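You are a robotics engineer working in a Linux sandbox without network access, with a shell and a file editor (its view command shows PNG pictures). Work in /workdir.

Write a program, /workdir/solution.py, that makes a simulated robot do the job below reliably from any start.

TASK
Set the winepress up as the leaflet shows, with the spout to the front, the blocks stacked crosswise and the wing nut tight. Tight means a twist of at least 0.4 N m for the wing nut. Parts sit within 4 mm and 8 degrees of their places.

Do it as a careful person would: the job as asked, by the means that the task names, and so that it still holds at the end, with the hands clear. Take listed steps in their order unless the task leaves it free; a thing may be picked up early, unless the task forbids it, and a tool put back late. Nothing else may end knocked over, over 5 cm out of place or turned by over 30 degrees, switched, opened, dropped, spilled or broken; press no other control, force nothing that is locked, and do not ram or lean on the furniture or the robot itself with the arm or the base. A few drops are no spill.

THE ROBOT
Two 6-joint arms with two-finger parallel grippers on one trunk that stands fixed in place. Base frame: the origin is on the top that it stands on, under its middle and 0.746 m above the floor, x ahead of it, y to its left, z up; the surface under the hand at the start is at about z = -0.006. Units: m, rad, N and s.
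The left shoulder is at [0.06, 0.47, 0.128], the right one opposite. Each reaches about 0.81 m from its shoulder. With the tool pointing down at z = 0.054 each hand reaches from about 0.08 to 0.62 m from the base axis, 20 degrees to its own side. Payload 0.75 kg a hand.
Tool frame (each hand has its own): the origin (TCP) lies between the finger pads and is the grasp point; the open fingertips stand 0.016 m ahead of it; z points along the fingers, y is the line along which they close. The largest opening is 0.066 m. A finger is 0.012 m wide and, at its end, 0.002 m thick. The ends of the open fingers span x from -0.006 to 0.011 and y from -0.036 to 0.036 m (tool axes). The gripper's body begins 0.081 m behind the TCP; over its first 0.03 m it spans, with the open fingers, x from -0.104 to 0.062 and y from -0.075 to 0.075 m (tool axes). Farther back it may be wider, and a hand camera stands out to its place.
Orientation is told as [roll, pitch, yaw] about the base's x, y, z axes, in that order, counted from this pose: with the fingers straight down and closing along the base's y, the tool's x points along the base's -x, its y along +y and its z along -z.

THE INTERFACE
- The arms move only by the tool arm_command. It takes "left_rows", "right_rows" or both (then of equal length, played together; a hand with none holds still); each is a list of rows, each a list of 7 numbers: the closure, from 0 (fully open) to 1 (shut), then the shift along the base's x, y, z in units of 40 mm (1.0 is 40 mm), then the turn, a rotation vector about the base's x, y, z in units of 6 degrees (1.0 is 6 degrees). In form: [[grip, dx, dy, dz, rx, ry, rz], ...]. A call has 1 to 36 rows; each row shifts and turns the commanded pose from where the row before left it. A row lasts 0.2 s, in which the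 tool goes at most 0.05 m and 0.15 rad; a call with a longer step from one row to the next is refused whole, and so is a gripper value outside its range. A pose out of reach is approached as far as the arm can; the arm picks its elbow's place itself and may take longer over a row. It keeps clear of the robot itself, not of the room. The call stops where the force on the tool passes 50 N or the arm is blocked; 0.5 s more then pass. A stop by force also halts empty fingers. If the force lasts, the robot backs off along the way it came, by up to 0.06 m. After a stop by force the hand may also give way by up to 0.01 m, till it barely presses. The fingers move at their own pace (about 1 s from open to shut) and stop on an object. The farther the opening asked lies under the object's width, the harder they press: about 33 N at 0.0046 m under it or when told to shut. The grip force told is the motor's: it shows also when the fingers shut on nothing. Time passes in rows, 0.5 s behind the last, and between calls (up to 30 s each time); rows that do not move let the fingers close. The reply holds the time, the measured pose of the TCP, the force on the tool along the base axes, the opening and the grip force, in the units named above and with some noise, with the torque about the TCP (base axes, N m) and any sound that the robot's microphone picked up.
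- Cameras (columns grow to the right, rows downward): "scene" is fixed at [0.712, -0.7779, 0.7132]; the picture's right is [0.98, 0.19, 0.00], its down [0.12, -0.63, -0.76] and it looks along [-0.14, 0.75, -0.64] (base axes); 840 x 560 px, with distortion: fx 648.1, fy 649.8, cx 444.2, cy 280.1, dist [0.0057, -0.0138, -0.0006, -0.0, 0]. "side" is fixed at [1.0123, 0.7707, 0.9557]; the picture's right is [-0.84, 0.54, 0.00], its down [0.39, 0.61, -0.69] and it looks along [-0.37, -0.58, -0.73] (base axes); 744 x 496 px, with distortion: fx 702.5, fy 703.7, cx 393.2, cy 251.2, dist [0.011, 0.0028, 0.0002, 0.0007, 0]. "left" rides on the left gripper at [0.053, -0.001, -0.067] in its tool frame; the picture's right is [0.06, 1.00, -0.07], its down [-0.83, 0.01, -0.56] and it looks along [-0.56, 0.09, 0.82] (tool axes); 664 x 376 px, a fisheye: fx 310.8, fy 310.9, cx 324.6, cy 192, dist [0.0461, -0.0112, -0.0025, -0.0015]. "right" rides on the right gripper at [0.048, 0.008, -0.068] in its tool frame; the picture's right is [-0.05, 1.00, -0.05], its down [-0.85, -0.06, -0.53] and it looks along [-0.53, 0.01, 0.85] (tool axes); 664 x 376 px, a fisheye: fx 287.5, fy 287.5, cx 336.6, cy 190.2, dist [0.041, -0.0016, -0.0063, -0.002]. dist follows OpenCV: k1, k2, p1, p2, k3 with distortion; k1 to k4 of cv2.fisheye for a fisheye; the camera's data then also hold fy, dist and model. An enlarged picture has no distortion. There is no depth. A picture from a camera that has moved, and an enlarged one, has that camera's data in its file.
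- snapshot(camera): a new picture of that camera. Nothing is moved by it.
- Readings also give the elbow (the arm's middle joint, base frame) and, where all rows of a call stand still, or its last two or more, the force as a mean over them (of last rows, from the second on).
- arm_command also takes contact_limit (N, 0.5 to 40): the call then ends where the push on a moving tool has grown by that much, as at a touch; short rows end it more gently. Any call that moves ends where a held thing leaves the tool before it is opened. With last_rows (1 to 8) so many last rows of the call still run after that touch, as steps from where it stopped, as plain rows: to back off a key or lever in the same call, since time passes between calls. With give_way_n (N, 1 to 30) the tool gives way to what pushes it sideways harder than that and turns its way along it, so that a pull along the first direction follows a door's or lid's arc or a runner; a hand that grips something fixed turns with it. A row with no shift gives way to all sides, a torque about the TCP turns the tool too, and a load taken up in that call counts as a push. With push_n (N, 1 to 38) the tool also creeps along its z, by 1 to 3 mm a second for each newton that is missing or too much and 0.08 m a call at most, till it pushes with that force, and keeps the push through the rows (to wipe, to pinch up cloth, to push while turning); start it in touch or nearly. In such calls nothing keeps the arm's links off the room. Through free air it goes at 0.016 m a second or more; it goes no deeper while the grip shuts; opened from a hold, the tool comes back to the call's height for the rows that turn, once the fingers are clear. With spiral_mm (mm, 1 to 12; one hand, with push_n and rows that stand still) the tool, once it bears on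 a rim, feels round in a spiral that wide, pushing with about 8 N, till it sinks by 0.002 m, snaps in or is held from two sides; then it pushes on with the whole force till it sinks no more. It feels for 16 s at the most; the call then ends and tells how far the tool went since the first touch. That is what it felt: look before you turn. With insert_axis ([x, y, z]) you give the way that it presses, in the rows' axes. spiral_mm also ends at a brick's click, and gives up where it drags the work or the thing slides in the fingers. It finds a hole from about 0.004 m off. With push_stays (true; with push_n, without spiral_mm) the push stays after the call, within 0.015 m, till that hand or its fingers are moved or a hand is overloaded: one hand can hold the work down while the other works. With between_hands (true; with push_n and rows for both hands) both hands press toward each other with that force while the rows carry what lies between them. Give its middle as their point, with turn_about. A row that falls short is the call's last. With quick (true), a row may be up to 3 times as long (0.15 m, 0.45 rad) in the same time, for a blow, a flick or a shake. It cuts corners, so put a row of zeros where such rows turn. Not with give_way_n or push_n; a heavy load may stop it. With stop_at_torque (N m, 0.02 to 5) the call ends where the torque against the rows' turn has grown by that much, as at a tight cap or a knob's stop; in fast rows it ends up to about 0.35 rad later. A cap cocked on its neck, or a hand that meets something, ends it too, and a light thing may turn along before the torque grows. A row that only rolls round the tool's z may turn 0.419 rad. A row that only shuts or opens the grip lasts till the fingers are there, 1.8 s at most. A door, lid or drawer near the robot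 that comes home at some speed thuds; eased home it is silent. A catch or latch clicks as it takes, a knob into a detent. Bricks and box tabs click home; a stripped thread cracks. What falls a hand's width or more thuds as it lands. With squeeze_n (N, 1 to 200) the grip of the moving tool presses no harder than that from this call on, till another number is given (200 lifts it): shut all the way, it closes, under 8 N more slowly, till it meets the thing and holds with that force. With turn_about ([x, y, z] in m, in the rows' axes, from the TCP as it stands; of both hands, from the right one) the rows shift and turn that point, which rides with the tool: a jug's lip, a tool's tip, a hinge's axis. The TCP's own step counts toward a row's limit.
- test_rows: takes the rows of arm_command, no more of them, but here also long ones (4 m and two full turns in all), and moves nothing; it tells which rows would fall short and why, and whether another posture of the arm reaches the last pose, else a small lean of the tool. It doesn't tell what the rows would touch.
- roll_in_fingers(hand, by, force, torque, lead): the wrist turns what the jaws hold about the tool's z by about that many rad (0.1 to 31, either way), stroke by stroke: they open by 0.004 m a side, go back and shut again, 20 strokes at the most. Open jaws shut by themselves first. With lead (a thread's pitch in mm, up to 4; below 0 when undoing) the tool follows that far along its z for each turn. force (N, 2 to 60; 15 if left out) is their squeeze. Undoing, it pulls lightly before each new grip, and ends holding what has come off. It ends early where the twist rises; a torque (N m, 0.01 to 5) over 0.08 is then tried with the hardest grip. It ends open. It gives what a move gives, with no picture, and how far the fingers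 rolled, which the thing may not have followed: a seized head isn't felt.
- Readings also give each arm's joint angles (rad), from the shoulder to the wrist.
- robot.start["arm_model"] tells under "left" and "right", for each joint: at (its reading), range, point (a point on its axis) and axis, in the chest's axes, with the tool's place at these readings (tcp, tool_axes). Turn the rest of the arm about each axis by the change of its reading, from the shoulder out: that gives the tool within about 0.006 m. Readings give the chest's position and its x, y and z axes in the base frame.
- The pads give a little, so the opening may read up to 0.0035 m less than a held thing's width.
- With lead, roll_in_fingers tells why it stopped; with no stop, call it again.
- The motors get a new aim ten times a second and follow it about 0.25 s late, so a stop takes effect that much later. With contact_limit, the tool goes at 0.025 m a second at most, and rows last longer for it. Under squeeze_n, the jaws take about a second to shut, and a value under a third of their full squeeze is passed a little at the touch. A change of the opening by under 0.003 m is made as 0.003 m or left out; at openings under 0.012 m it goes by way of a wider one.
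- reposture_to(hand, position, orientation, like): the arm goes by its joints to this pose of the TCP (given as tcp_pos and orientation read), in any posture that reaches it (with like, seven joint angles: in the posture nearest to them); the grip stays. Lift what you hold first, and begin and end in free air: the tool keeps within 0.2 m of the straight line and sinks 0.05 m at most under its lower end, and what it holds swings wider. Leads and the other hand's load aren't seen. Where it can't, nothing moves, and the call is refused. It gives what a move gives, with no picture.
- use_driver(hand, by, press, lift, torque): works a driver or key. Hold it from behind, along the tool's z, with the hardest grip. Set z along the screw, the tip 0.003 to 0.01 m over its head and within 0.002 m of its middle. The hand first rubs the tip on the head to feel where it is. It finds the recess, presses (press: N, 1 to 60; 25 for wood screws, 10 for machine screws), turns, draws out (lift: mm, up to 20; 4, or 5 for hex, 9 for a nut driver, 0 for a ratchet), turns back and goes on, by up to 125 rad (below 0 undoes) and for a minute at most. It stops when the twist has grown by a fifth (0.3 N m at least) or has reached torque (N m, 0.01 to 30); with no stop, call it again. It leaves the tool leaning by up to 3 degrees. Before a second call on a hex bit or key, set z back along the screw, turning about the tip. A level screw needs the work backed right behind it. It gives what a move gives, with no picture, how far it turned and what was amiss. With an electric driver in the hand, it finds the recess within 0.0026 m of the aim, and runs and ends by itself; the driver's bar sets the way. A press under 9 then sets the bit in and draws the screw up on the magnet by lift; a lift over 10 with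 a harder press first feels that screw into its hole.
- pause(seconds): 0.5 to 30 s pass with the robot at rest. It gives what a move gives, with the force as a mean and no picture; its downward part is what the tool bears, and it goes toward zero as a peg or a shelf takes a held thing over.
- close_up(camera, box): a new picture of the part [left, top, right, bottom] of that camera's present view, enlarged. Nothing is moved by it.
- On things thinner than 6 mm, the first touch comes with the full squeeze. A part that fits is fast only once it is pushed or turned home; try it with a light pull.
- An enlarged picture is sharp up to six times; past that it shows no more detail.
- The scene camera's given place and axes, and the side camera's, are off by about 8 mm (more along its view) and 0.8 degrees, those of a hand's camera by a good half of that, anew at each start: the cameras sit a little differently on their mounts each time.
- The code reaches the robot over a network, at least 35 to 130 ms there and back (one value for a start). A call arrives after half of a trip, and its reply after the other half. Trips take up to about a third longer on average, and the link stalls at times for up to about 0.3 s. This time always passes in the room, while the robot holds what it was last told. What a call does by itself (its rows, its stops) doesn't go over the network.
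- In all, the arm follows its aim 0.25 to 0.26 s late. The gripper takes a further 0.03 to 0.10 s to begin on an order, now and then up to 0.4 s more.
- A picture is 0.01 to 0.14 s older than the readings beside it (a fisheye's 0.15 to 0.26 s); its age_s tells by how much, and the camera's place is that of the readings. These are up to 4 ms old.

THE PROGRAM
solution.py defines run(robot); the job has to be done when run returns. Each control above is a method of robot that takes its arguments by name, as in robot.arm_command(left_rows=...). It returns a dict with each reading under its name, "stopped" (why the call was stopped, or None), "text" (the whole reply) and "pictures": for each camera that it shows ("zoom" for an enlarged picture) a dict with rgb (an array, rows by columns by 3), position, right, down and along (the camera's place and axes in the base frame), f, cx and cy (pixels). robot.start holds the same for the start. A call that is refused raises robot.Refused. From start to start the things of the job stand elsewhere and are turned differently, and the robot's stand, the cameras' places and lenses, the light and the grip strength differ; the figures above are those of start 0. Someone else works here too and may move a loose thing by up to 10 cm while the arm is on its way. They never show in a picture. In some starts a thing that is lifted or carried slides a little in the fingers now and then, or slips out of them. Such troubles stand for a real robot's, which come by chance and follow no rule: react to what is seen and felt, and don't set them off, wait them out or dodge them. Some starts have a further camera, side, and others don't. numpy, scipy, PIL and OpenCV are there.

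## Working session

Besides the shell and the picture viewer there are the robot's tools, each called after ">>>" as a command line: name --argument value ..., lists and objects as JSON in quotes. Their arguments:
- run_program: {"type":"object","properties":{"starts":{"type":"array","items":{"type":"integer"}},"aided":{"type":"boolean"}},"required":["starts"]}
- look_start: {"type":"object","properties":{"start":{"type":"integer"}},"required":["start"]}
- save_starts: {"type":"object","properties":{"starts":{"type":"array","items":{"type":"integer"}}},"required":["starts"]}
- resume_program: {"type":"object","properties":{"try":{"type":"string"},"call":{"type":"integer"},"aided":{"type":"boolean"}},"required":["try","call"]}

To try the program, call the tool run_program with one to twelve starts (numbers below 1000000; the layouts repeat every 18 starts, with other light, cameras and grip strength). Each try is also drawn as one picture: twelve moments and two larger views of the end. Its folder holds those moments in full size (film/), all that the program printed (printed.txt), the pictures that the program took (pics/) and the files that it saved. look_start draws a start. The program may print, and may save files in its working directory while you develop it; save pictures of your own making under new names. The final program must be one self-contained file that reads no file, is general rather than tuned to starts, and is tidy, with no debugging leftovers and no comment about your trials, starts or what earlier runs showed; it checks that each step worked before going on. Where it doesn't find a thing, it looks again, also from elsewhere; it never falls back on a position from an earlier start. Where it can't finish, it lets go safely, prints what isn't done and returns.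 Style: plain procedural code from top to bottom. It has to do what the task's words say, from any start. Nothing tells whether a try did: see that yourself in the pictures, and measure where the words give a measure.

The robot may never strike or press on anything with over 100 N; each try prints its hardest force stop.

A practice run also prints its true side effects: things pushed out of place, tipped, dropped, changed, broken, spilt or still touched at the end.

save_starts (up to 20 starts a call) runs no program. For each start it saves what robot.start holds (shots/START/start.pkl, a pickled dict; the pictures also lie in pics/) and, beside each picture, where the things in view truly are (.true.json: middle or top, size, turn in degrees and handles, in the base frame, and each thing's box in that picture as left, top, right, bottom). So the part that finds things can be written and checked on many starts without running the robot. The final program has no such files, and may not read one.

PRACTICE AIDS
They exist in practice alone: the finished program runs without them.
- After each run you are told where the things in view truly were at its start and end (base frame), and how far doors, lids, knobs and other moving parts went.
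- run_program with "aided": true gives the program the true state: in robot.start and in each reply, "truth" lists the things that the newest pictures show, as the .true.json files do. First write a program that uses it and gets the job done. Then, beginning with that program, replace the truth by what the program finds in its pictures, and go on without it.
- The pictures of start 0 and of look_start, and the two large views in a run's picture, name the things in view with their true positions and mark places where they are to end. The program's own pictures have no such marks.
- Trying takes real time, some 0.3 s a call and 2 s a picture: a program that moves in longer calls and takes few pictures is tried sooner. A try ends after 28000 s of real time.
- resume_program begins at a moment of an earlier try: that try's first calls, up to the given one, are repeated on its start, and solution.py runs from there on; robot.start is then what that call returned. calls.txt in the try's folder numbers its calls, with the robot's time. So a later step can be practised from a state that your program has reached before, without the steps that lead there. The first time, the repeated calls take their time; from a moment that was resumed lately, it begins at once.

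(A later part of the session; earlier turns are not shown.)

>>> run_program --starts '[1869,1833,1851,1887,1905,1812,1830,1802]' --aided true

```text
start 1869: the program ran to its end; ended at 150 s after 72 calls; force stops 0; side effects: cider nut is still touched; picture: runs/045_start1869/film.png
truly, at the start (base frame, m): winepress stand middle [0.477, 0.055, 0.114], turned 94.0 degrees; juice pan middle [0.498, -0.132, 0.023], turned 87.0 degrees; pulp basket middle [0.402, 0.252, 0.046], turned -171.0 degrees; half moon board middle [0.461, -0.336, 0.024], turned 77.0 degrees; half moon board middle [0.614, -0.3, 0.024], turned 90.0 degrees; press block middle [0.546, 0.208, 0.019], turned 8.0 degrees; press block middle [0.53, 0.264, 0.019], turned -151.0 degrees; press block middle [0.532, 0.326, 0.019], turned 16.0 degrees; press block middle [0.544, 0.389, 0.019], turned -170.0 degrees; pressure plate middle [0.307, 0.436, 0.018], turned 66.0 degrees; wing nut middle [0.654, -0.037, 0.026], turned -81.0 degrees; winepress leaflet middle [0.193, 0.063, 0.131], turned 93.0 degrees; winepress work board middle [0.515, 0.05, 0.004], turned 98.0 degrees
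truly, at the end (base frame, m): winepress stand middle [0.448, 0.06, 0.114], turned 93.0 degrees; juice pan middle [0.498, -0.132, 0.023], turned 87.0 degrees; pulp basket middle [0.401, 0.252, 0.046], turned -171.0 degrees; half moon board middle [0.461, -0.336, 0.024], turned 77.0 degrees; half moon board middle [0.614, -0.3, 0.024], turned 90.0 degrees; press block middle [0.546, 0.208, 0.019], turned 8.0 degrees; press block middle [0.53, 0.264, 0.019], turned -151.0 degrees; press block middle [0.532, 0.326, 0.019], turned 16.0 degrees; press block middle [0.544, 0.389, 0.019], turned -170.0 degrees; pressure plate middle [0.307, 0.436, 0.018], turned 65.0 degrees; wing nut middle [0.664, -0.045, 0.054], turned -129.0 degrees; winepress work board middle [0.515, 0.05, 0.004], turned 98.0 degrees; winepress leaflet middle [0.193, 0.063, 0.131], turned 93.0 degrees
held by right

start 1833: the program ran to its end; ended at 154 s after 69 calls; force stops 0; side effects: cider nut is still touched; picture: runs/045_start1833/film.png
truly, at the start (base frame, m): winepress stand middle [0.477, 0.055, 0.114], turned 94.0 degrees; juice pan middle [0.498, -0.132, 0.023], turned 87.0 degrees; pulp basket middle [0.402, 0.252, 0.046], turned -171.0 degrees; half moon board middle [0.461, -0.336, 0.024], turned 77.0 degrees; half moon board middle [0.614, -0.3, 0.024], turned 90.0 degrees; press block middle [0.546, 0.208, 0.019], turned 8.0 degrees; press block middle [0.53, 0.264, 0.019], turned -151.0 degrees; press block middle [0.532, 0.326, 0.019], turned 16.0 degrees; press block middle [0.544, 0.389, 0.019], turned -170.0 degrees; pressure plate middle [0.307, 0.436, 0.018], turned 66.0 degrees; wing nut middle [0.654, -0.037, 0.026], turned -81.0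 degrees; yellow t-shirt middle [0.337, 0.766, 0.03], its own corners (two of the hem, then the upper outer ends) [[0.415, 0.78, 0.0], [0.344, 0.763, 0.0], [0.276, 0.858, -0.001], [0.4, 0.696, -0.001]], the middle of its top edge [0.251, 0.779, 0.003], 21% lying open; winepress leaflet middle [0.193, 0.063, 0.131], turned 93.0 degrees; winepress work board middle [0.515, 0.05, 0.004], turned 98.0 degrees
truly, at the end (base frame, m): winepress stand middle [0.459, 0.068, 0.114], turned 95.0 degrees; juice pan middle [0.498, -0.132, 0.023], turned 87.0 degrees; pulp basket middle [0.401, 0.252, 0.046], turned -171.0 degrees; half moon board middle [0.461, -0.336, 0.024], turned 77.0 degrees; half moon board middle [0.614, -0.3, 0.024], turned 90.0 degrees; press block middle [0.546, 0.208, 0.019], turned 8.0 degrees; press block middle [0.53, 0.264, 0.019], turned -151.0 degrees; press block middle [0.532, 0.326, 0.019], turned 16.0 degrees; press block middle [0.544, 0.389, 0.019], turned -170.0 degrees; pressure plate middle [0.307, 0.436, 0.018], turned 66.0 degrees; wing nut middle [0.665, -0.038, 0.052], turned -128.0 degrees; winepress work board middle [0.514, 0.05, 0.004], turned 98.0 degrees; winepress leaflet middle [0.193, 0.063, 0.131], turned 93.0 degrees
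held by right

start 1851: the program ran to its end; ended at 144 s after 65 calls; force stops 0; side effects: cider nut is still touched; picture: runs/045_start1851/film.png
truly, at the start (base frame, m): winepress stand middle [0.477, 0.055, 0.114], turned 94.0 degrees; juice pan middle [0.498, -0.132, 0.023], turned 87.0 degrees; pulp basket middle [0.402, 0.252, 0.046], turned -171.0 degrees; half moon board middle [0.461, -0.336, 0.024], turned 77.0 degrees; half moon board middle [0.614, -0.3, 0.024], turned 90.0 degrees; press block middle [0.546, 0.208, 0.019], turned 8.0 degrees; press block middle [0.53, 0.264, 0.019], turned -151.0 degrees; press block middle [0.532, 0.326, 0.019], turned 16.0 degrees; press block middle [0.544, 0.389, 0.019], turned -170.0 degrees; pressure plate middle [0.307, 0.436, 0.018], turned 66.0 degrees; wing nut middle [0.654, -0.037, 0.026], turned -81.0 degrees; winepress leaflet middle [0.193, 0.063, 0.131], turned 93.0 degrees; winepress work board middle [0.515, 0.05, 0.004], turned 98.0 degrees
truly, at the end (base frame, m): winepress stand middle [0.461, 0.069, 0.114], turned 96.0 degrees; juice pan middle [0.498, -0.132, 0.023], turned 87.0 degrees; pulp basket middle [0.401, 0.252, 0.046], turned -171.0 degrees; half moon board middle [0.461, -0.336, 0.024], turned 77.0 degrees; half moon board middle [0.613, -0.3, 0.024], turned 90.0 degrees; press block middle [0.546, 0.208, 0.019], turned 8.0 degrees; press block middle [0.53, 0.264, 0.019], turned -151.0 degrees; press block middle [0.532, 0.326, 0.019], turned 16.0 degrees; press block middle [0.544, 0.389, 0.019], turned -170.0 degrees; pressure plate middle [0.307, 0.436, 0.018], turned 65.0 degrees; wing nut middle [0.662, -0.042, 0.053], turned -127.0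 degrees; winepress work board middle [0.514, 0.05, 0.004], turned 98.0 degrees; winepress leaflet middle [0.193, 0.063, 0.131], turned 93.0 degrees
held by right

start 1887: the program ran to its end; ended at 143 s after 68 calls; force stops 0; side effects: cider nut is still touched; picture: runs/045_start1887/film.png
truly, at the start (base frame, m): winepress stand middle [0.477, 0.055, 0.114], turned 94.0 degrees; juice pan middle [0.498, -0.132, 0.023], turned 87.0 degrees; pulp basket middle [0.402, 0.252, 0.046], turned -171.0 degrees; half moon board middle [0.461, -0.336, 0.024], turned 77.0 degrees; half moon board middle [0.614, -0.3, 0.024], turned 90.0 degrees; press block middle [0.546, 0.208, 0.019], turned 8.0 degrees; press block middle [0.53, 0.264, 0.019], turned -151.0 degrees; press block middle [0.532, 0.326, 0.019], turned 16.0 degrees; press block middle [0.544, 0.389, 0.019], turned -170.0 degrees; pressure plate middle [0.307, 0.436, 0.018], turned 66.0 degrees; wing nut middle [0.654, -0.037, 0.026], turned -81.0 degrees; winepress leaflet middle [0.193, 0.063, 0.131], turned 93.0 degrees; winepress work board middle [0.515, 0.05, 0.004], turned 98.0 degrees
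truly, at the end (base frame, m): winepress stand middle [0.454, 0.064, 0.114], turned 94.0 degrees; juice pan middle [0.498, -0.132, 0.023], turned 87.0 degrees; pulp basket middle [0.401, 0.252, 0.046], turned -171.0 degrees; half moon board middle [0.461, -0.336, 0.024], turned 77.0 degrees; half moon board middle [0.614, -0.3, 0.024], turned 90.0 degrees; press block middle [0.546, 0.208, 0.019], turned 8.0 degrees; press block middle [0.53, 0.264, 0.019], turned -151.0 degrees; press block middle [0.532, 0.326, 0.019], turned 16.0 degrees; press block middle [0.544, 0.389, 0.019], turned -170.0 degrees; pressure plate middle [0.307, 0.436, 0.018], turned 65.0 degrees; wing nut middle [0.67, -0.043, 0.05], turned -139.0 degrees; winepress work board middle [0.514, 0.05, 0.004], turned 98.0 degrees; winepress leaflet middle [0.193, 0.063, 0.131], turned 93.0 degrees
held by right

start 1905: the program ran to its end; ended at 146 s after 71 calls; force stops 0; side effects: cider nut is still touched; picture: runs/045_start1905/film.png
truly, at the start (base frame, m): winepress stand middle [0.477, 0.055, 0.114], turned 94.0 degrees; juice pan middle [0.498, -0.132, 0.023], turned 87.0 degrees; pulp basket middle [0.402, 0.252, 0.046], turned -171.0 degrees; half moon board middle [0.461, -0.336, 0.024], turned 77.0 degrees; half moon board middle [0.614, -0.3, 0.024], turned 90.0 degrees; press block middle [0.546, 0.208, 0.019], turned 8.0 degrees; press block middle [0.53, 0.264, 0.019], turned -151.0 degrees; press block middle [0.532, 0.326, 0.019], turned 16.0 degrees; press block middle [0.544, 0.389, 0.019], turned -170.0 degrees; pressure plate middle [0.307, 0.436, 0.018], turned 66.0 degrees; wing nut middle [0.654, -0.037, 0.026], turned -81.0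 degrees; winepress leaflet middle [0.193, 0.063, 0.131], turned 93.0 degrees; winepress work board middle [0.515, 0.05, 0.004], turned 98.0 degrees
truly, at the end (base frame, m): winepress stand middle [0.459, 0.07, 0.114], turned 94.0 degrees; juice pan middle [0.498, -0.132, 0.023], turned 87.0 degrees; pulp basket middle [0.401, 0.252, 0.046], turned -171.0 degrees; half moon board middle [0.461, -0.336, 0.024], turned 77.0 degrees; half moon board middle [0.613, -0.3, 0.024], turned 90.0 degrees; press block middle [0.546, 0.208, 0.019], turned 8.0 degrees; press block middle [0.53, 0.264, 0.019], turned -151.0 degrees; press block middle [0.532, 0.326, 0.019], turned 16.0 degrees; press block middle [0.544, 0.389, 0.019], turned -170.0 degrees; pressure plate middle [0.307, 0.436, 0.018], turned 65.0 degrees; wing nut middle [0.656, -0.047, 0.049], turned -126.0 degrees; winepress work board middle [0.514, 0.05, 0.004], turned 98.0 degrees; winepress leaflet middle [0.193, 0.063, 0.131], turned 93.0 degrees
held by right

start 1812: the program ran to its end; ended at 149 s after 69 calls; force stops 0; side effects: cider nut is still touched; picture: runs/045_start1812/film.png
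truly, at the start (base frame, m): winepress stand middle [0.554, -0.023, 0.11], turned -107.0 degrees; juice pan middle [0.403, -0.363, 0.02], turned 12.0 degrees; pulp basket middle [0.451, 0.172, 0.043], turned -88.0 degrees; half moon board middle [0.631, -0.229, 0.021], turned 155.0 degrees; half moon board middle [0.58, -0.422, 0.017], turned -29.0 degrees; press block middle [0.615, 0.153, 0.017], turned 11.0 degrees; press block middle [0.565, 0.229, 0.017], turned 5.0 degrees; press block middle [0.576, 0.267, 0.017], turned 4.0 degrees; press block middle [0.571, 0.322, 0.017], turned 147.0 degrees; pressure plate middle [0.445, 0.368, 0.018], turned 158.0 degrees; wing nut middle [0.641, -0.127, 0.023], turned 120.0 degrees; yellow t-shirt middle [0.382, 0.719, 0.027], its own corners (two of the hem, then the upper outer ends) [[0.46, 0.73, -0.003], [0.389, 0.716, -0.003], [0.325, 0.813, -0.004], [0.442, 0.646, -0.004]], the middle of its top edge [0.297, 0.735, 0.0], 21% lying open; winepress leaflet middle [0.2, -0.045, 0.128], turned 89.0 degrees; winepress work board middle [0.526, -0.003, 0.001], turned 94.0 degrees
truly, at the end (base frame, m): winepress stand middle [0.489, -0.019, 0.11], turned -111.0 degrees; juice pan middle [0.402, -0.363, 0.02], turned 12.0 degrees; pulp basket middle [0.451, 0.172, 0.043], turned -88.0 degrees; half moon board middle [0.631, -0.228, 0.021], turned 155.0 degrees; half moon board middle [0.58, -0.422, 0.017], turned -29.0 degrees; press block middle [0.615, 0.153, 0.017], turned 11.0 degrees; press block middle [0.565, 0.229, 0.017], turned 5.0 degrees; press block middle [0.575, 0.267, 0.017], turned 4.0 degrees; press block middle [0.571, 0.323, 0.017], turned 147.0 degrees; pressure plate middle [0.444, 0.368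, 0.018], turned 158.0 degrees; wing nut middle [0.659, -0.127, 0.049], turned 57.0 degrees; winepress work board middle [0.526, -0.003, 0.001], turned 94.0 degrees; winepress leaflet middle [0.2, -0.045, 0.128], turned 89.0 degrees
held by right

start 1830: the program ran to its end; ended at 178 s after 83 calls; force stops 0; side effects: cider nut is still touched; picture: runs/045_start1830/film.png
truly, at the start (base frame, m): winepress stand middle [0.554, -0.023, 0.11], turned -107.0 degrees; juice pan middle [0.403, -0.363, 0.02], turned 12.0 degrees; pulp basket middle [0.451, 0.172, 0.043], turned -88.0 degrees; half moon board middle [0.631, -0.229, 0.021], turned 155.0 degrees; half moon board middle [0.58, -0.422, 0.017], turned -29.0 degrees; press block middle [0.615, 0.153, 0.017], turned 11.0 degrees; press block middle [0.565, 0.229, 0.017], turned 5.0 degrees; press block middle [0.576, 0.267, 0.017], turned 4.0 degrees; press block middle [0.571, 0.322, 0.017], turned 147.0 degrees; pressure plate middle [0.445, 0.368, 0.018], turned 158.0 degrees; wing nut middle [0.641, -0.127, 0.023], turned 120.0 degrees; yellow t-shirt middle [0.382, 0.719, 0.027], its own corners (two of the hem, then the upper outer ends) [[0.46, 0.73, -0.003], [0.389, 0.716, -0.003], [0.325, 0.813, -0.004], [0.442, 0.646, -0.004]], the middle of its top edge [0.297, 0.735, 0.0], 21% lying open; winepress leaflet middle [0.2, -0.045, 0.128], turned 89.0 degrees; winepress work board middle [0.526, -0.003, 0.001], turned 94.0 degrees
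truly, at the end (base frame, m): winepress stand middle [0.484, -0.013, 0.11], turned -107.0 degrees; juice pan middle [0.402, -0.363, 0.02], turned 12.0 degrees; pulp basket middle [0.451, 0.172, 0.043], turned -88.0 degrees; half moon board middle [0.631, -0.228, 0.021], turned 155.0 degrees; half moon board middle [0.58, -0.422, 0.017], turned -29.0 degrees; press block middle [0.615, 0.153, 0.017], turned 11.0 degrees; press block middle [0.565, 0.229, 0.017], turned 5.0 degrees; press block middle [0.575, 0.267, 0.017], turned 4.0 degrees; press block middle [0.571, 0.323, 0.017], turned 147.0 degrees; pressure plate middle [0.445, 0.368, 0.018], turned 158.0 degrees; wing nut middle [0.639, -0.046, 0.048], turned 60.0 degrees; winepress work board middle [0.526, -0.003, 0.001], turned 94.0 degrees; winepress leaflet middle [0.2, -0.045, 0.128], turned 89.0 degrees
held by right

start 1802: the program ran to its end; ended at 145 s after 62 calls; force stops 0; side effects: cider nut is still touched; picture: runs/045_start1802/film.png
truly, at the start (base frame, m): winepress stand middle [0.453, 0.081, 0.107], turned 110.0 degrees; juice pan middle [0.454, -0.16, 0.019], turned 143.0 degrees; pulp basket middle [0.424, 0.268, 0.041], turned -81.0 degrees; half moon board middle [0.49, -0.353, 0.018], turned 150.0 degrees; half moon board middle [0.622, -0.329, 0.02], turned 61.0 degrees; press block middle [0.552, 0.234, 0.015], turned -5.0 degrees; press block middle [0.583, 0.277, 0.015], turned -169.0 degrees; press block middle [0.579, 0.326, 0.015], turned -176.0 degrees; press block middle [0.546, 0.382, 0.015], turned -165.0 degrees; pressure plate middle [0.469, 0.507, 0.011], turned 156.0 degrees; wing nut middle [0.607, -0.092, 0.022], turned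 97.0 degrees; winepress leaflet middle [0.202, 0.016, 0.127], turned 99.0 degrees; winepress work board middle [0.502, 0.067, 0.0], turned 92.0 degrees
truly, at the end (base frame, m): winepress stand middle [0.435, 0.033, 0.107], turned 110.0 degrees; juice pan middle [0.454, -0.161, 0.019], turned 143.0 degrees; pulp basket middle [0.424, 0.268, 0.041], turned -81.0 degrees; half moon board middle [0.49, -0.354, 0.018], turned 150.0 degrees; half moon board middle [0.622, -0.33, 0.02], turned 61.0 degrees; press block middle [0.551, 0.234, 0.015], turned -5.0 degrees; press block middle [0.582, 0.276, 0.015], turned -169.0 degrees; press block middle [0.579, 0.326, 0.015], turned -176.0 degrees; press block middle [0.545, 0.382, 0.015], turned -165.0 degrees; pressure plate middle [0.469, 0.506, 0.011], turned 156.0 degrees; wing nut middle [0.617, -0.086, 0.052], turned 44.0 degrees; winepress work board middle [0.501, 0.066, 0.0], turned 92.0 degrees; winepress leaflet middle [0.202, 0.016, 0.127], turned 99.0 degrees
held by right
```

```bash
cd /workdir && export OMP_NUM_THREADS=1 OPENBLAS_NUM_THREADS=1; cp tmp/final_v1.py solution.py; python3 tmp/t41.py | grep 045; grep -v "  look\|  glide\|  travel" runs/045_start1830/log.txt | cut -c1-150 | tail -12; python3 dev/errs.py 038 039 043_start7 043_start90
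```

```text
runs/045_start1802 c39 t99 PLAN 4.2 right nut goal
runs/045_start1812 c45 t103 PLAN inf None nut False
runs/045_start1830 c41 t98 PLAN inf None nut False
runs/045_start1830 c55 t128 PLAN inf None nut False
runs/045_start1833 c38 t95 PLAN inf None nut False
runs/045_start1851 c37 t91 PLAN inf None nut False
runs/045_start1869 c39 t91 PLAN inf None nut False
runs/045_start1887 c37 t89 PLAN inf None nut False
runs/045_start1905 c41 t93 PLAN inf None nut False
c41 t98 PLAN inf None nut False
c47 t111   shut right 0.0
c55 t128 SURVEY missing [] s 0.958/0.956 [-3.  2.  1.] front 120 wall 456
c55 t128 PLAN inf None nut False
c58 t136   shut right 0.0
c68 t154 SURVEY missing [] s 0.958/0.956 [-3.  1.  1.] front 120 wall 494
c68 t154 PLAN 2.0 right nut goal
c68 t154 PICK nut right at [638.1 -44.7   8.2] grip [-33.5  -0.   24. ] tilt 61 wall 494
c81 t176   shut right 0.0087
c82 t178  mass 0.104
c83 t178 PRINT held by right
c83 t178 END wall 516
61 1.5/1.7/1.7/1.0 0.8/0.8/0.8/1.8 0.4/0.4/1.1/0.3 0.5/0.5/0.5/0.3
63 0.5/0.5/1.1/0.4 1.1/1.1/2.2/1.3 1.3/1.3/1.9/1.1 1.4/1.4/1.5/1.2
66 1.3/2.7/1.6/1.2 0.7/0.7/1.0/0.8 0.7/1.7/1.1/0.5 1.3/1.9/0.6/1.0
67 1.3/1.2/1.2/1.4 1.1/1.6/1.1/0.7 1.2/1.3/0.7/0.7 0.4/0.7/1.2/0.9
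69 0.3/1.2/1.4/0.5 0.8/0.8/1.8/0.4 2.0/2.0/1.9/2.0 1.2/0.9/2.0/0.5
70 2.2/2.2/2.4/2.0 1.3/1.3/0.8/0.7 0.8/0.2/1.2/0.6 0.4/1.2/1.2/1.3
60 0.4/0.4/1.3/0.6 0.4/0.4/1.1/0.5 1.2/1.2/2.9/1.8 1.4/1.4/2.2/1.3
62 2.0/1.6/1.9/1.4 1.3/0.5/0.6/0.2 2.0/1.4/2.0/1.9 0.2/1.0/0.6/0.4
64 1.0/1.6/2.8/2.6 1.9/2.0/2.2/2.0 1.6/1.6/1.8/2.3 1.3/1.3/1.1/0.9
65 2.5/3.2/3.3/3.6 0.5/0.5/1.0/0.6 2.2/1.6/0.7/1.6 1.4/0.4/0.9/1.2
68 1.8/2.5/2.8/2.7 0.5/0.5/0.4/0.2 1.0/1.6/1.8/1.3 0.7/0.7/1.7/0.8
71 0.6/0.6/0.9/0.4 1.1/1.1/1.0/0.9 0.4/0.4/0.9/0.5 0.8/0.8/1.2/0.5
72 1.1/1.1/0.9/0.4 0.9/0.9/1.2/0.2 0.6/0.6/1.2/0.4 0.1/0.1/1.0/0.0
73 1.0/2.4/1.9/1.9 0.4/1.8/2.4/2.4 1.5/1.5/2.9/2.3 0.3/1.2/2.4/1.8
90 0.6/0.8/1.7/1.2 1.2/1.0/0.4/0.4 0.8/0.5/1.9/1.3 0.7/1.7/1.9/1.6
mean [-0.1 -0.1  0.1] [-0.1 -0.2 -0.3] [-0.4 -0.2 -0.3] [-0.2 -0.2 -0.1]
sd [0.9 0.8 0.4] [1.  0.9 0.4] [1.1 1.1 0.4] [0.9 0.9 0.2]
true-belief [0.6 0.6 0.4]
```

```bash
cd /workdir && export OMP_NUM_THREADS=1 OPENBLAS_NUM_THREADS=1; cat > tmp/e24.py <<'E'
exec(open('dev/ed.py').read())
sub('''    """The places that the leaflet shows for a step, in the stand's axes: for each one, the poses that are alike."""
    def poses(x, y, *turns):
        return [frame(np.array([x, y, SEAT[step]]) * scale()) @ about(Z, degrees * DEG) for degrees in turns]
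''','''    """The places that the leaflet shows for a step, in the stand's axes: for each one, the poses that are alike.

    The blocks are set a degree short of theirs, since the tightening nut turns them along.
    """
    def poses(x, y, *turns, short=0):
        return [about(Z, short) @ frame(np.array([x, y, SEAT[step]]) * scale()) @ about(Z, degrees * DEG) for degrees in turns]
''')
sub('[poses(0, 0.022, 0, 180), poses(0, -0.022, 0, 180)]','[poses(0, y, 0, 180, short=DEG) for y in (0.022, -0.022)]')
sub('[poses(0.022, 0, 90, 270), poses(-0.022, 0, 90, 270)]','[poses(x, 0, 90, 270, short=DEG) for x in (0.022, -0.022)]')
E
python3 tmp/e24.py; python3 - <<'E'
s=open('/workdir/dev/judge.py').read()
s=s.replace("def judge(things","_places=places\ndef places(step): return [[about(Z,-DEG*(step in('lower','upper')))@g for g in slot] for slot in _places(step)]   # the leaflet's own places, without the lead\ndef judge(things",1)
open('/workdir/dev/judge.py','w').write(s)
E
python3 build.py dev/tools.py dev/hooks.py; python3 dev/jtext.py tmp/ends.txt | head -2; cp -r src tmp/src_bak9; (timeout 560 python3 dev/fake.py 1 6 10 15 0 > tmp/f1.txt 2>&1 &) ; timeout 560 python3 dev/fake.py 2 12 5 3 4; sleep 5; cat tmp/f1.txt
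```

```text
72 0.928 OK  pa 0.5 ba 0.7 mo 1.2 mo 1.6 lo 2.8/2 lo 3.8 up 1.8/2 up 3.3/2 pl 1.5 nu 0.5 gap -0.4
73 0.942 OK  pa 1.0 ba 2.6/2 mo 1.0 mo 2.4/2 lo 1.7/5 lo 1.4/2 up 1.5/4 up 3.8/4 pl 1.2 nu 1.0 gap -0.8
2 stL52 paR45 baL45 moR27 ~ moR45 moR52 blL52 blL52 blL52 blL52 >R45 plL37 nuR61 OK 368 moves 90s
12 stR52 paR45 baL52 moR45 >L52 moR45 >L45 blL45 blL45 >R45 blL52 blL45 <pl5> plL52 (inf) (inf) (inf) (inf) (inf) (inf) (inf) (inf) (inf) (inf) (inf) (inf) (inf) (inf) (inf) (inf) (inf) (inf) (inf) (inf) (inf) (inf) (inf) (inf) (inf) (inf) (inf) (inf) (inf) (inf) [Giving up: the wing nut will not sit right.] [Not done: the wing nut in place, the wing nut tight.] 292 moves 89s
5 paR45 baL45 (5.3) moR29 ~ moR45 moR45 >L45 (6.0) blL27 (4.3) ~ blL45 blL52 blL52 (4.5) blL0 (4.2) ~ blL61 plL45 nuR45 OK 380 moves 91s
3 stL52 paR37 baL45 moR30 moR45 (4.2) blL27 (4.0) ~ blL52 blL37 blL37 blL45 plL45 nuR45 OK 375 moves 77s
4 stL52 paR45 baL45 moR45 >L45 (6.2) moR15 (6.2) ~ moR45 >L45 blL27 blL37 blL27 blL52 plL52 nuR52 OK 380 moves 66s
1 stL52 paR45 >L45 baL45 moR27 ~ moR45 moR45 >L45 blL30 blL52 blL52 blL52 plL52 (11.2) (11.2) (11.2) (11.2) (11.2) (11.2) (11.2) (11.2) (11.2) (11.2) (11.2) (11.2) (11.2) (11.2) (11.2) (11.2) (11.2) (11.2) (11.2) (11.2) (11.2) (11.2) (11.2) (11.2) (11.2) (11.2) (11.2) (11.2) (11.2) (11.2) [Giving up: the wing nut will not sit right.] [Not done: the wing nut in place, the wing nut tight.] 289 moves 121s
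6 stL52 paR45 baL45 moR61 moR45 blL27 blL37 blL52 blL52 >R52 plL45 (4.6) (4.6) (4.6) (4.6) (4.6) (4.6) (4.6) (4.6) (4.6) (4.6) (4.6) (4.6) (4.6) (4.6) (4.6) (4.6) (4.6) (4.6) (4.6) (4.6) (4.6) (4.6) (4.6) (4.6) (4.6) (4.6) (4.6) (4.6) (4.6) (4.6) [Giving up: the wing nut will not sit right.] [Not done: the wing nut in place, the wing nut tight.] 279 moves 99s
10 stL52 paR45 >L45 baL45 (6.5) moR20 (4.2) ~ moR61 (4.5) moR46 >L45 blL27 blL37 blL45 blL52 plL52 nuR61 OK 386 moves 60s
15 stL52 paR45 >L45 baL45 moR45 >L45 (6.1) moR27 (6.0) ~ moR45 >L45 moL45 (4.7) blL15 (4.0) ~ blL52 blL27 blL52 blL52 plL37 (inf) (inf) (inf) (inf) (inf) (inf) (inf) (inf) (inf) (inf) (inf) (inf) (inf) (inf) (inf) (inf) (inf) (inf) (inf) (inf) (inf) (inf) (inf) (inf) (inf) (inf) (inf) (inf) (inf) (inf) [Giving up: the wing nut will not sit right.] [Not done: the wing nut in place, the wing nut tight.] 321 moves 126s
```

```bash
cd /workdir && export OMP_NUM_THREADS=1 OPENBLAS_NUM_THREADS=1; grep -n "placed=" src/*.py; cat > tmp/e25.py <<'E'
exec(open('dev/ed.py').read())
sub('placed=[]','placed=[], pushes=0')
sub('if cost > 4 and name == "nut"','if cost > 4 + state["pushes"] and name == "nut"')
sub('''    open_to(hand, FULL_OPENING)
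    views = views_of("nut", hand, "scene")
''','''    open_to(hand, FULL_OPENING)
    state["pushes"] += 1
    views = views_of("nut", hand, "scene")
''')
s=open('dev/fake.py').read()
s=s.replace("        if not known([k]): assume(k,T[k][0],[.001]*6)","        if not known([k]): assume(k,best_turned(k,T[k][0],0) if state['pushes'] else T[k][0],[.001]*6)")
open('dev/fake.py','w').write(s)
E
python3 tmp/e25.py; grep -n -B2 -A2 "placed=" src/*.py; python3 build.py dev/tools.py dev/hooks.py; cp src/*.py tmp/src_bak9/; (timeout 560 python3 dev/fake.py 1 6 > tmp/f1.txt 2>&1 &) ; timeout 560 python3 dev/fake.py 12 15; sleep 5; cat tmp/f1.txt
```

```text
src/b_shapes.py:138:                 belief={}, holder={}, aim={}, seats={}, matches={}, placed=[], tried=[], closure=dict.fromkeys(HANDS, 0.0), mass=dict(MASS))
src/b_shapes.py-136-    count = 6 * len(ENTRIES)
src/b_shapes.py-137-    state.update(robot=robot, reply=robot.start, lenses=robot.start["pictures"], doubt=np.zeros((count, count)),
src/b_shapes.py:138:                 belief={}, holder={}, aim={}, seats={}, matches={}, placed=[], pushes=0, tried=[], closure=dict.fromkeys(HANDS, 0.0), mass=dict(MASS))
src/b_shapes.py-139-    assume("size", np.array([0.97, 1, 1, 1, 1, 1]), [0.03, 0.03, 0.03, 0, 0, 0])
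src/b_shapes.py-140-    for camera, picture in state["lenses"].items():
12 stR52 paR45 baL52 moR45 >L52 moR45 >L45 blL45 blL45 >R45 blL52 blL45 <pl5> plL52 (inf) point nuR45 OK 384 moves 98s
15 stL52 paR45 >L45 baL45 moR45 >L45 (6.1) moR27 (6.0) ~ moR45 >L45 moL45 (4.7) blL15 (4.0) ~ blL52 blL27 blL52 blL52 plL37 (inf) point (4.9) nuR45 OK 416 moves 105s
1 stL52 paR45 >L45 baL45 moR27 ~ moR45 moR45 >L45 blL30 blL52 blL52 blL52 plL52 (11.2) point nuR45 OK 374 moves 108s
6 stL52 paR45 baL45 moR61 moR45 blL27 blL37 blL52 blL52 >R52 plL45 (4.6) point nuR52 OK 378 moves 67s
```

```bash
cd /workdir && python3 - <<'E'
exec(open('dev/ed.py').read())
sub('doubt=np.zeros((count, count)),\n','doubt=np.zeros((count, count)), mass=dict(MASS),\n')
sub('closure=dict.fromkeys(HANDS, 0.0), mass=dict(MASS))','closure=dict.fromkeys(HANDS, 0.0))')
E
cp src/*.py tmp/src_bak9/; python3 build.py dev/tools.py dev/hooks.py
```

```text
(no output)
```

>>> run_program --starts '[1819,1803,1804,1805,1923,1848]' --aided true

```text
start 1819: the program ran to its end; ended at 1743 s after 1184 calls; force stops 0; side effects: none; picture: runs/046_start1819/film.png
truly, at the start (base frame, m): winepress stand middle [0.458, 0.004, 0.111], turned 95.0 degrees; juice pan middle [0.473, -0.166, 0.023], turned -61.0 degrees; pulp basket middle [0.432, 0.199, 0.046], turned -62.0 degrees; half moon board middle [0.449, -0.406, 0.019], turned -4.0 degrees; half moon board middle [0.533, -0.329, 0.024], turned 44.0 degrees; press block middle [0.576, 0.19, 0.02], turned -166.0 degrees; press block middle [0.548, 0.223, 0.02], turned 14.0 degrees; press block middle [0.538, 0.297, 0.02], turned 13.0 degrees; press block middle [0.555, 0.365, 0.02], turned 23.0 degrees; pressure plate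 middle [0.379, 0.353, 0.021], turned 72.0 degrees; wing nut middle [0.6, -0.121, 0.026], turned 135.0 degrees; winepress leaflet middle [0.21, -0.077, 0.132], turned 98.0 degrees; winepress work board middle [0.505, 0.026, 0.005], turned 93.0 degrees
truly, at the end (base frame, m): winepress stand middle [0.465, 0.025, 0.111], turned 85.0 degrees; juice pan middle [0.495, 0.021, 0.055], turned 85.0 degrees; pulp basket middle [0.483, 0.023, 0.081], turned -96.0 degrees; half moon board middle [0.487, 0.045, 0.114], turned 84.0 degrees; half moon board middle [0.483, 0.001, 0.114], turned -96.0 degrees; press block middle [0.465, 0.023, 0.137], turned 85.0 degrees; press block middle [0.505, 0.02, 0.137], turned -95.0 degrees; press block middle [0.485, 0.043, 0.156], turned -5.0 degrees; press block middle [0.483, 0.002, 0.156], turned -6.0 degrees; pressure plate middle [0.484, 0.023, 0.176], turned -54.0 degrees; wing nut middle [0.483, 0.023, 0.204], turned 52.0 degrees; winepress leaflet middle [0.21, -0.077, 0.132], turned 98.0 degrees; winepress work board middle [0.506, 0.026, 0.005], turned 93.0 degrees
Not done: the wing nut tight.

start 1803: the program ran to its end; ended at 1462 s after 839 calls; force stops 0; side effects: none; picture: runs/046_start1803/film.png
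truly, at the start (base frame, m): winepress stand middle [0.456, -0.024, 0.11], turned -3.0 degrees; juice pan middle [0.397, -0.271, 0.017], turned 124.0 degrees; pulp basket middle [0.433, 0.183, 0.04], turned -66.0 degrees; half moon board middle [0.317, -0.407, 0.017], turned -37.0 degrees; half moon board middle [0.555, -0.423, 0.017], turned -141.0 degrees; press block middle [0.544, 0.118, 0.013], turned 0.0 degrees; press block middle [0.554, 0.16, 0.013], turned 1.0 degrees; press block middle [0.545, 0.2, 0.013], turned -2.0 degrees; press block middle [0.549, 0.31, 0.013], turned -138.0 degrees; pressure plate middle [0.375, 0.388, 0.008], turned -144.0 degrees; wing nut middle [0.562, -0.216, 0.019], turned -34.0 degrees; winepress leaflet middle [0.171, -0.053, 0.123], turned 87.0 degrees; winepress work board middle [0.463, -0.048, -0.003], turned 88.0 degrees
truly, at the end (base frame, m): winepress stand middle [0.404, 0.017, 0.11], turned -4.0 degrees; juice pan middle [0.402, -0.015, 0.05], turned -4.0 degrees; pulp basket middle [0.403, -0.003, 0.078], turned -3.0 degrees; half moon board middle [0.38, -0.001, 0.112], turned 176.0 degrees; half moon board middle [0.428, -0.004, 0.112], turned -5.0 degrees; press block middle [0.405, 0.019, 0.137], turned -2.0 degrees; press block middle [0.403, -0.023, 0.137], turned -3.0 degrees; press block middle [0.425, -0.003, 0.157], turned -93.0 degrees; press block middle [0.382, -0.001, 0.157], turned 87.0 degrees; pressure plate middle [0.404, -0.002, 0.178], turned 138.0 degrees; wing nut middle [0.402, -0.002, 0.207], turned -120.0 degrees; winepress leaflet middle [0.171, -0.053, 0.123], turned 87.0 degrees; winepress work board middle [0.463, -0.048, -0.003], turned 88.0 degrees
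The winepress is set up, and its wing nut took 0.62 N m.

start 1804: the program ran to its end; ended at 1592 s after 997 calls; force stops 0; side effects: none; picture: runs/046_start1804/film.png
truly, at the start (base frame, m): winepress stand middle [0.512, -0.009, 0.109], turned 88.0 degrees; juice pan middle [0.469, -0.185, 0.018], turned 134.0 degrees; pulp basket middle [0.423, 0.228, 0.041], turned 10.0 degrees; half moon board middle [0.456, -0.37, 0.019], turned 138.0 degrees; half moon board middle [0.586, -0.409, 0.008], turned 104.0 degrees; press block middle [0.583, 0.185, 0.015], turned -5.0 degrees; press block middle [0.584, 0.232, 0.015], turned 168.0 degrees; press block middle [0.574, 0.274, 0.015], turned 1.0 degrees; press block middle [0.557, 0.307, 0.015], turned 178.0 degrees; pressure plate middle [0.548, 0.434, 0.011], turned -133.0 degrees; wing nut middle [0.619, -0.199, 0.021], turned -78.0 degrees; winepress leaflet middle [0.191, 0.059, 0.126], turned 94.0 degrees; winepress work board middle [0.506, 0.014, -0.001], turned 91.0 degrees
truly, at the end (base frame, m): winepress stand middle [0.456, 0.06, 0.109], turned 79.0 degrees; juice pan middle [0.487, 0.054, 0.051], turned 80.0 degrees; pulp basket middle [0.473, 0.057, 0.078], turned -101.0 degrees; half moon board middle [0.471, 0.034, 0.112], turned -101.0 degrees; half moon board middle [0.479, 0.08, 0.112], turned 79.0 degrees; press block middle [0.495, 0.054, 0.136], turned -100.0 degrees; press block middle [0.455, 0.064, 0.136], turned 80.0 degrees; press block middle [0.479, 0.078, 0.155], turned -10.0 degrees; press block middle [0.471, 0.038, 0.155], turned 171.0 degrees; pressure plate middle [0.475, 0.057, 0.176], turned -98.0 degrees; wing nut middle [0.474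, 0.056, 0.204], turned 129.0 degrees; winepress leaflet middle [0.191, 0.059, 0.126], turned 94.0 degrees; winepress work board middle [0.502, 0.017, -0.001], turned 91.0 degrees
Not done: the lower blocks in place.

start 1805: the program ran to its end; ended at 1432 s after 848 calls; force stops 0; side effects: none; picture: runs/046_start1805/film.png
truly, at the start (base frame, m): winepress stand middle [0.437, 0.007, 0.112], turned 92.0 degrees; juice pan middle [0.443, -0.211, 0.022], turned -34.0 degrees; pulp basket middle [0.375, 0.232, 0.045], turned 124.0 degrees; half moon board middle [0.405, -0.383, 0.023], turned -157.0 degrees; half moon board middle [0.617, -0.291, 0.023], turned -171.0 degrees; press block middle [0.532, 0.137, 0.018], turned -169.0 degrees; press block middle [0.523, 0.215, 0.018], turned 1.0 degrees; press block middle [0.54, 0.28, 0.018], turned 169.0 degrees; press block middle [0.517, 0.334, 0.018], turned -22.0 degrees; pressure plate middle [0.374, 0.376, 0.02], turned 38.0 degrees; wing nut middle [0.619, -0.133, 0.025], turned -81.0 degrees; winepress leaflet middle [0.195, -0.057, 0.13], turned 91.0 degrees; winepress work board middle [0.486, 0.003, 0.003], turned 96.0 degrees
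truly, at the end (base frame, m): winepress stand middle [0.443, 0.012, 0.112], turned 87.0 degrees; juice pan middle [0.475, 0.011, 0.055], turned 87.0 degrees; pulp basket middle [0.462, 0.011, 0.082], turned 87.0 degrees; half moon board middle [0.464, 0.034, 0.115], turned 87.0 degrees; half moon board middle [0.461, -0.014, 0.115], turned -93.0 degrees; press block middle [0.484, 0.01, 0.139], turned 88.0 degrees; press block middle [0.441, 0.011, 0.139], turned -92.0 degrees; press block middle [0.464, 0.032, 0.158], turned 178.0 degrees; press block middle [0.462, -0.01, 0.158], turned -2.0 degrees; pressure plate middle [0.462, 0.01, 0.179], turned 48.0 degrees; wing nut middle [0.462, 0.011, 0.207], turned -90.0 degrees; winepress leaflet middle [0.195, -0.057, 0.13], turned 91.0 degrees; winepress work board middle [0.486, 0.003, 0.003], turned 96.0 degrees
Mishap: the left arm stopped: stopped in row 7 (left hand): the held thing left the tool; the commanded pose is now the measured one.
The winepress is set up, and its wing nut took 0.64 N m.

start 1923: the program ran to its end; ended at 1419 s after 841 calls; force stops 0; side effects: none; picture: runs/046_start1923/film.png
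truly, at the start (base frame, m): winepress stand middle [0.477, 0.055, 0.114], turned 94.0 degrees; juice pan middle [0.498, -0.132, 0.023], turned 87.0 degrees; pulp basket middle [0.402, 0.252, 0.046], turned -171.0 degrees; half moon board middle [0.461, -0.336, 0.024], turned 77.0 degrees; half moon board middle [0.614, -0.3, 0.024], turned 90.0 degrees; press block middle [0.546, 0.208, 0.019], turned 8.0 degrees; press block middle [0.53, 0.264, 0.019], turned -151.0 degrees; press block middle [0.532, 0.326, 0.019], turned 16.0 degrees; press block middle [0.544, 0.389, 0.019], turned -170.0 degrees; pressure plate middle [0.307, 0.436, 0.018], turned 66.0 degrees; wing nut middle [0.654, -0.037, 0.026], turned -81.0 degrees; winepress leaflet middle [0.193, 0.063, 0.131], turned 93.0 degrees; winepress work board middle [0.515, 0.05, 0.004], turned 98.0 degrees
truly, at the end (base frame, m): winepress stand middle [0.462, 0.06, 0.114], turned 93.0 degrees; juice pan middle [0.494, 0.061, 0.056], turned 93.0 degrees; pulp basket middle [0.481, 0.061, 0.083], turned 93.0 degrees; half moon board middle [0.48, 0.083, 0.117], turned 92.0 degrees; half moon board middle [0.481, 0.036, 0.117], turned -88.0 degrees; press block middle [0.46, 0.06, 0.141], turned -90.0 degrees; press block middle [0.502, 0.061, 0.141], turned 92.0 degrees; press block middle [0.48, 0.081, 0.16], turned 1.0 degrees; press block middle [0.481, 0.038, 0.16], turned -179.0 degrees; pressure plate middle [0.481, 0.061, 0.181], turned -86.0 degrees; wing nut middle [0.481, 0.061, 0.209], turned -53.0 degrees; winepress leaflet middle [0.193, 0.063, 0.131], turned 93.0 degrees; winepress work board middle [0.515, 0.05, 0.004], turned 98.0 degrees
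Mishap: the right arm stopped: stopped in row 8 (right hand): the held thing left the tool; the commanded pose is now the measured one.
The winepress is set up, and its wing nut took 0.76 N m.

start 1848: the program ran to its end; ended at 1530 s after 919 calls; force stops 0; side effects: none; picture: runs/046_start1848/film.png
truly, at the start (base frame, m): winepress stand middle [0.554, -0.023, 0.11], turned -107.0 degrees; juice pan middle [0.403, -0.363, 0.02], turned 12.0 degrees; pulp basket middle [0.451, 0.172, 0.043], turned -88.0 degrees; half moon board middle [0.631, -0.229, 0.021], turned 155.0 degrees; half moon board middle [0.58, -0.422, 0.017], turned -29.0 degrees; press block middle [0.615, 0.153, 0.017], turned 11.0 degrees; press block middle [0.565, 0.229, 0.017], turned 5.0 degrees; press block middle [0.576, 0.267, 0.017], turned 4.0 degrees; press block middle [0.571, 0.322, 0.017], turned 147.0 degrees; pressure plate middle [0.445, 0.368, 0.018], turned 158.0 degrees; wing nut middle [0.641, -0.127, 0.023], turned 120.0 degrees; winepress leaflet middle [0.2, -0.045, 0.128], turned 89.0 degrees; winepress work board middle [0.526, -0.003, 0.001], turned 94.0 degrees
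truly, at the end (base frame, m): winepress stand middle [0.485, -0.014, 0.11], turned -107.0 degrees; juice pan middle [0.457, -0.006, 0.053], turned -107.0 degrees; pulp basket middle [0.469, -0.009, 0.079], turned 75.0 degrees; half moon board middle [0.461, -0.032, 0.112], turned -107.0 degrees; half moon board middle [0.477, 0.013, 0.112], turned 73.0 degrees; press block middle [0.449, -0.004, 0.136], turned -107.0 degrees; press block middle [0.489, -0.014, 0.136], turned -107.0 degrees; press block middle [0.475, 0.01, 0.155], turned -17.0 degrees; press block middle [0.463, -0.028, 0.155], turned 163.0 degrees; pressure plate middle [0.467, -0.009, 0.175], turned 50.0 degrees; wing nut middle [0.468, -0.009, 0.202], turned -169.0 degrees; winepress leaflet middle [0.2, -0.045, 0.128], turned 89.0 degrees; winepress work board middle [0.526, -0.002, 0.001], turned 94.0 degrees
The winepress is set up, and its wing nut took 0.61 N m.
```

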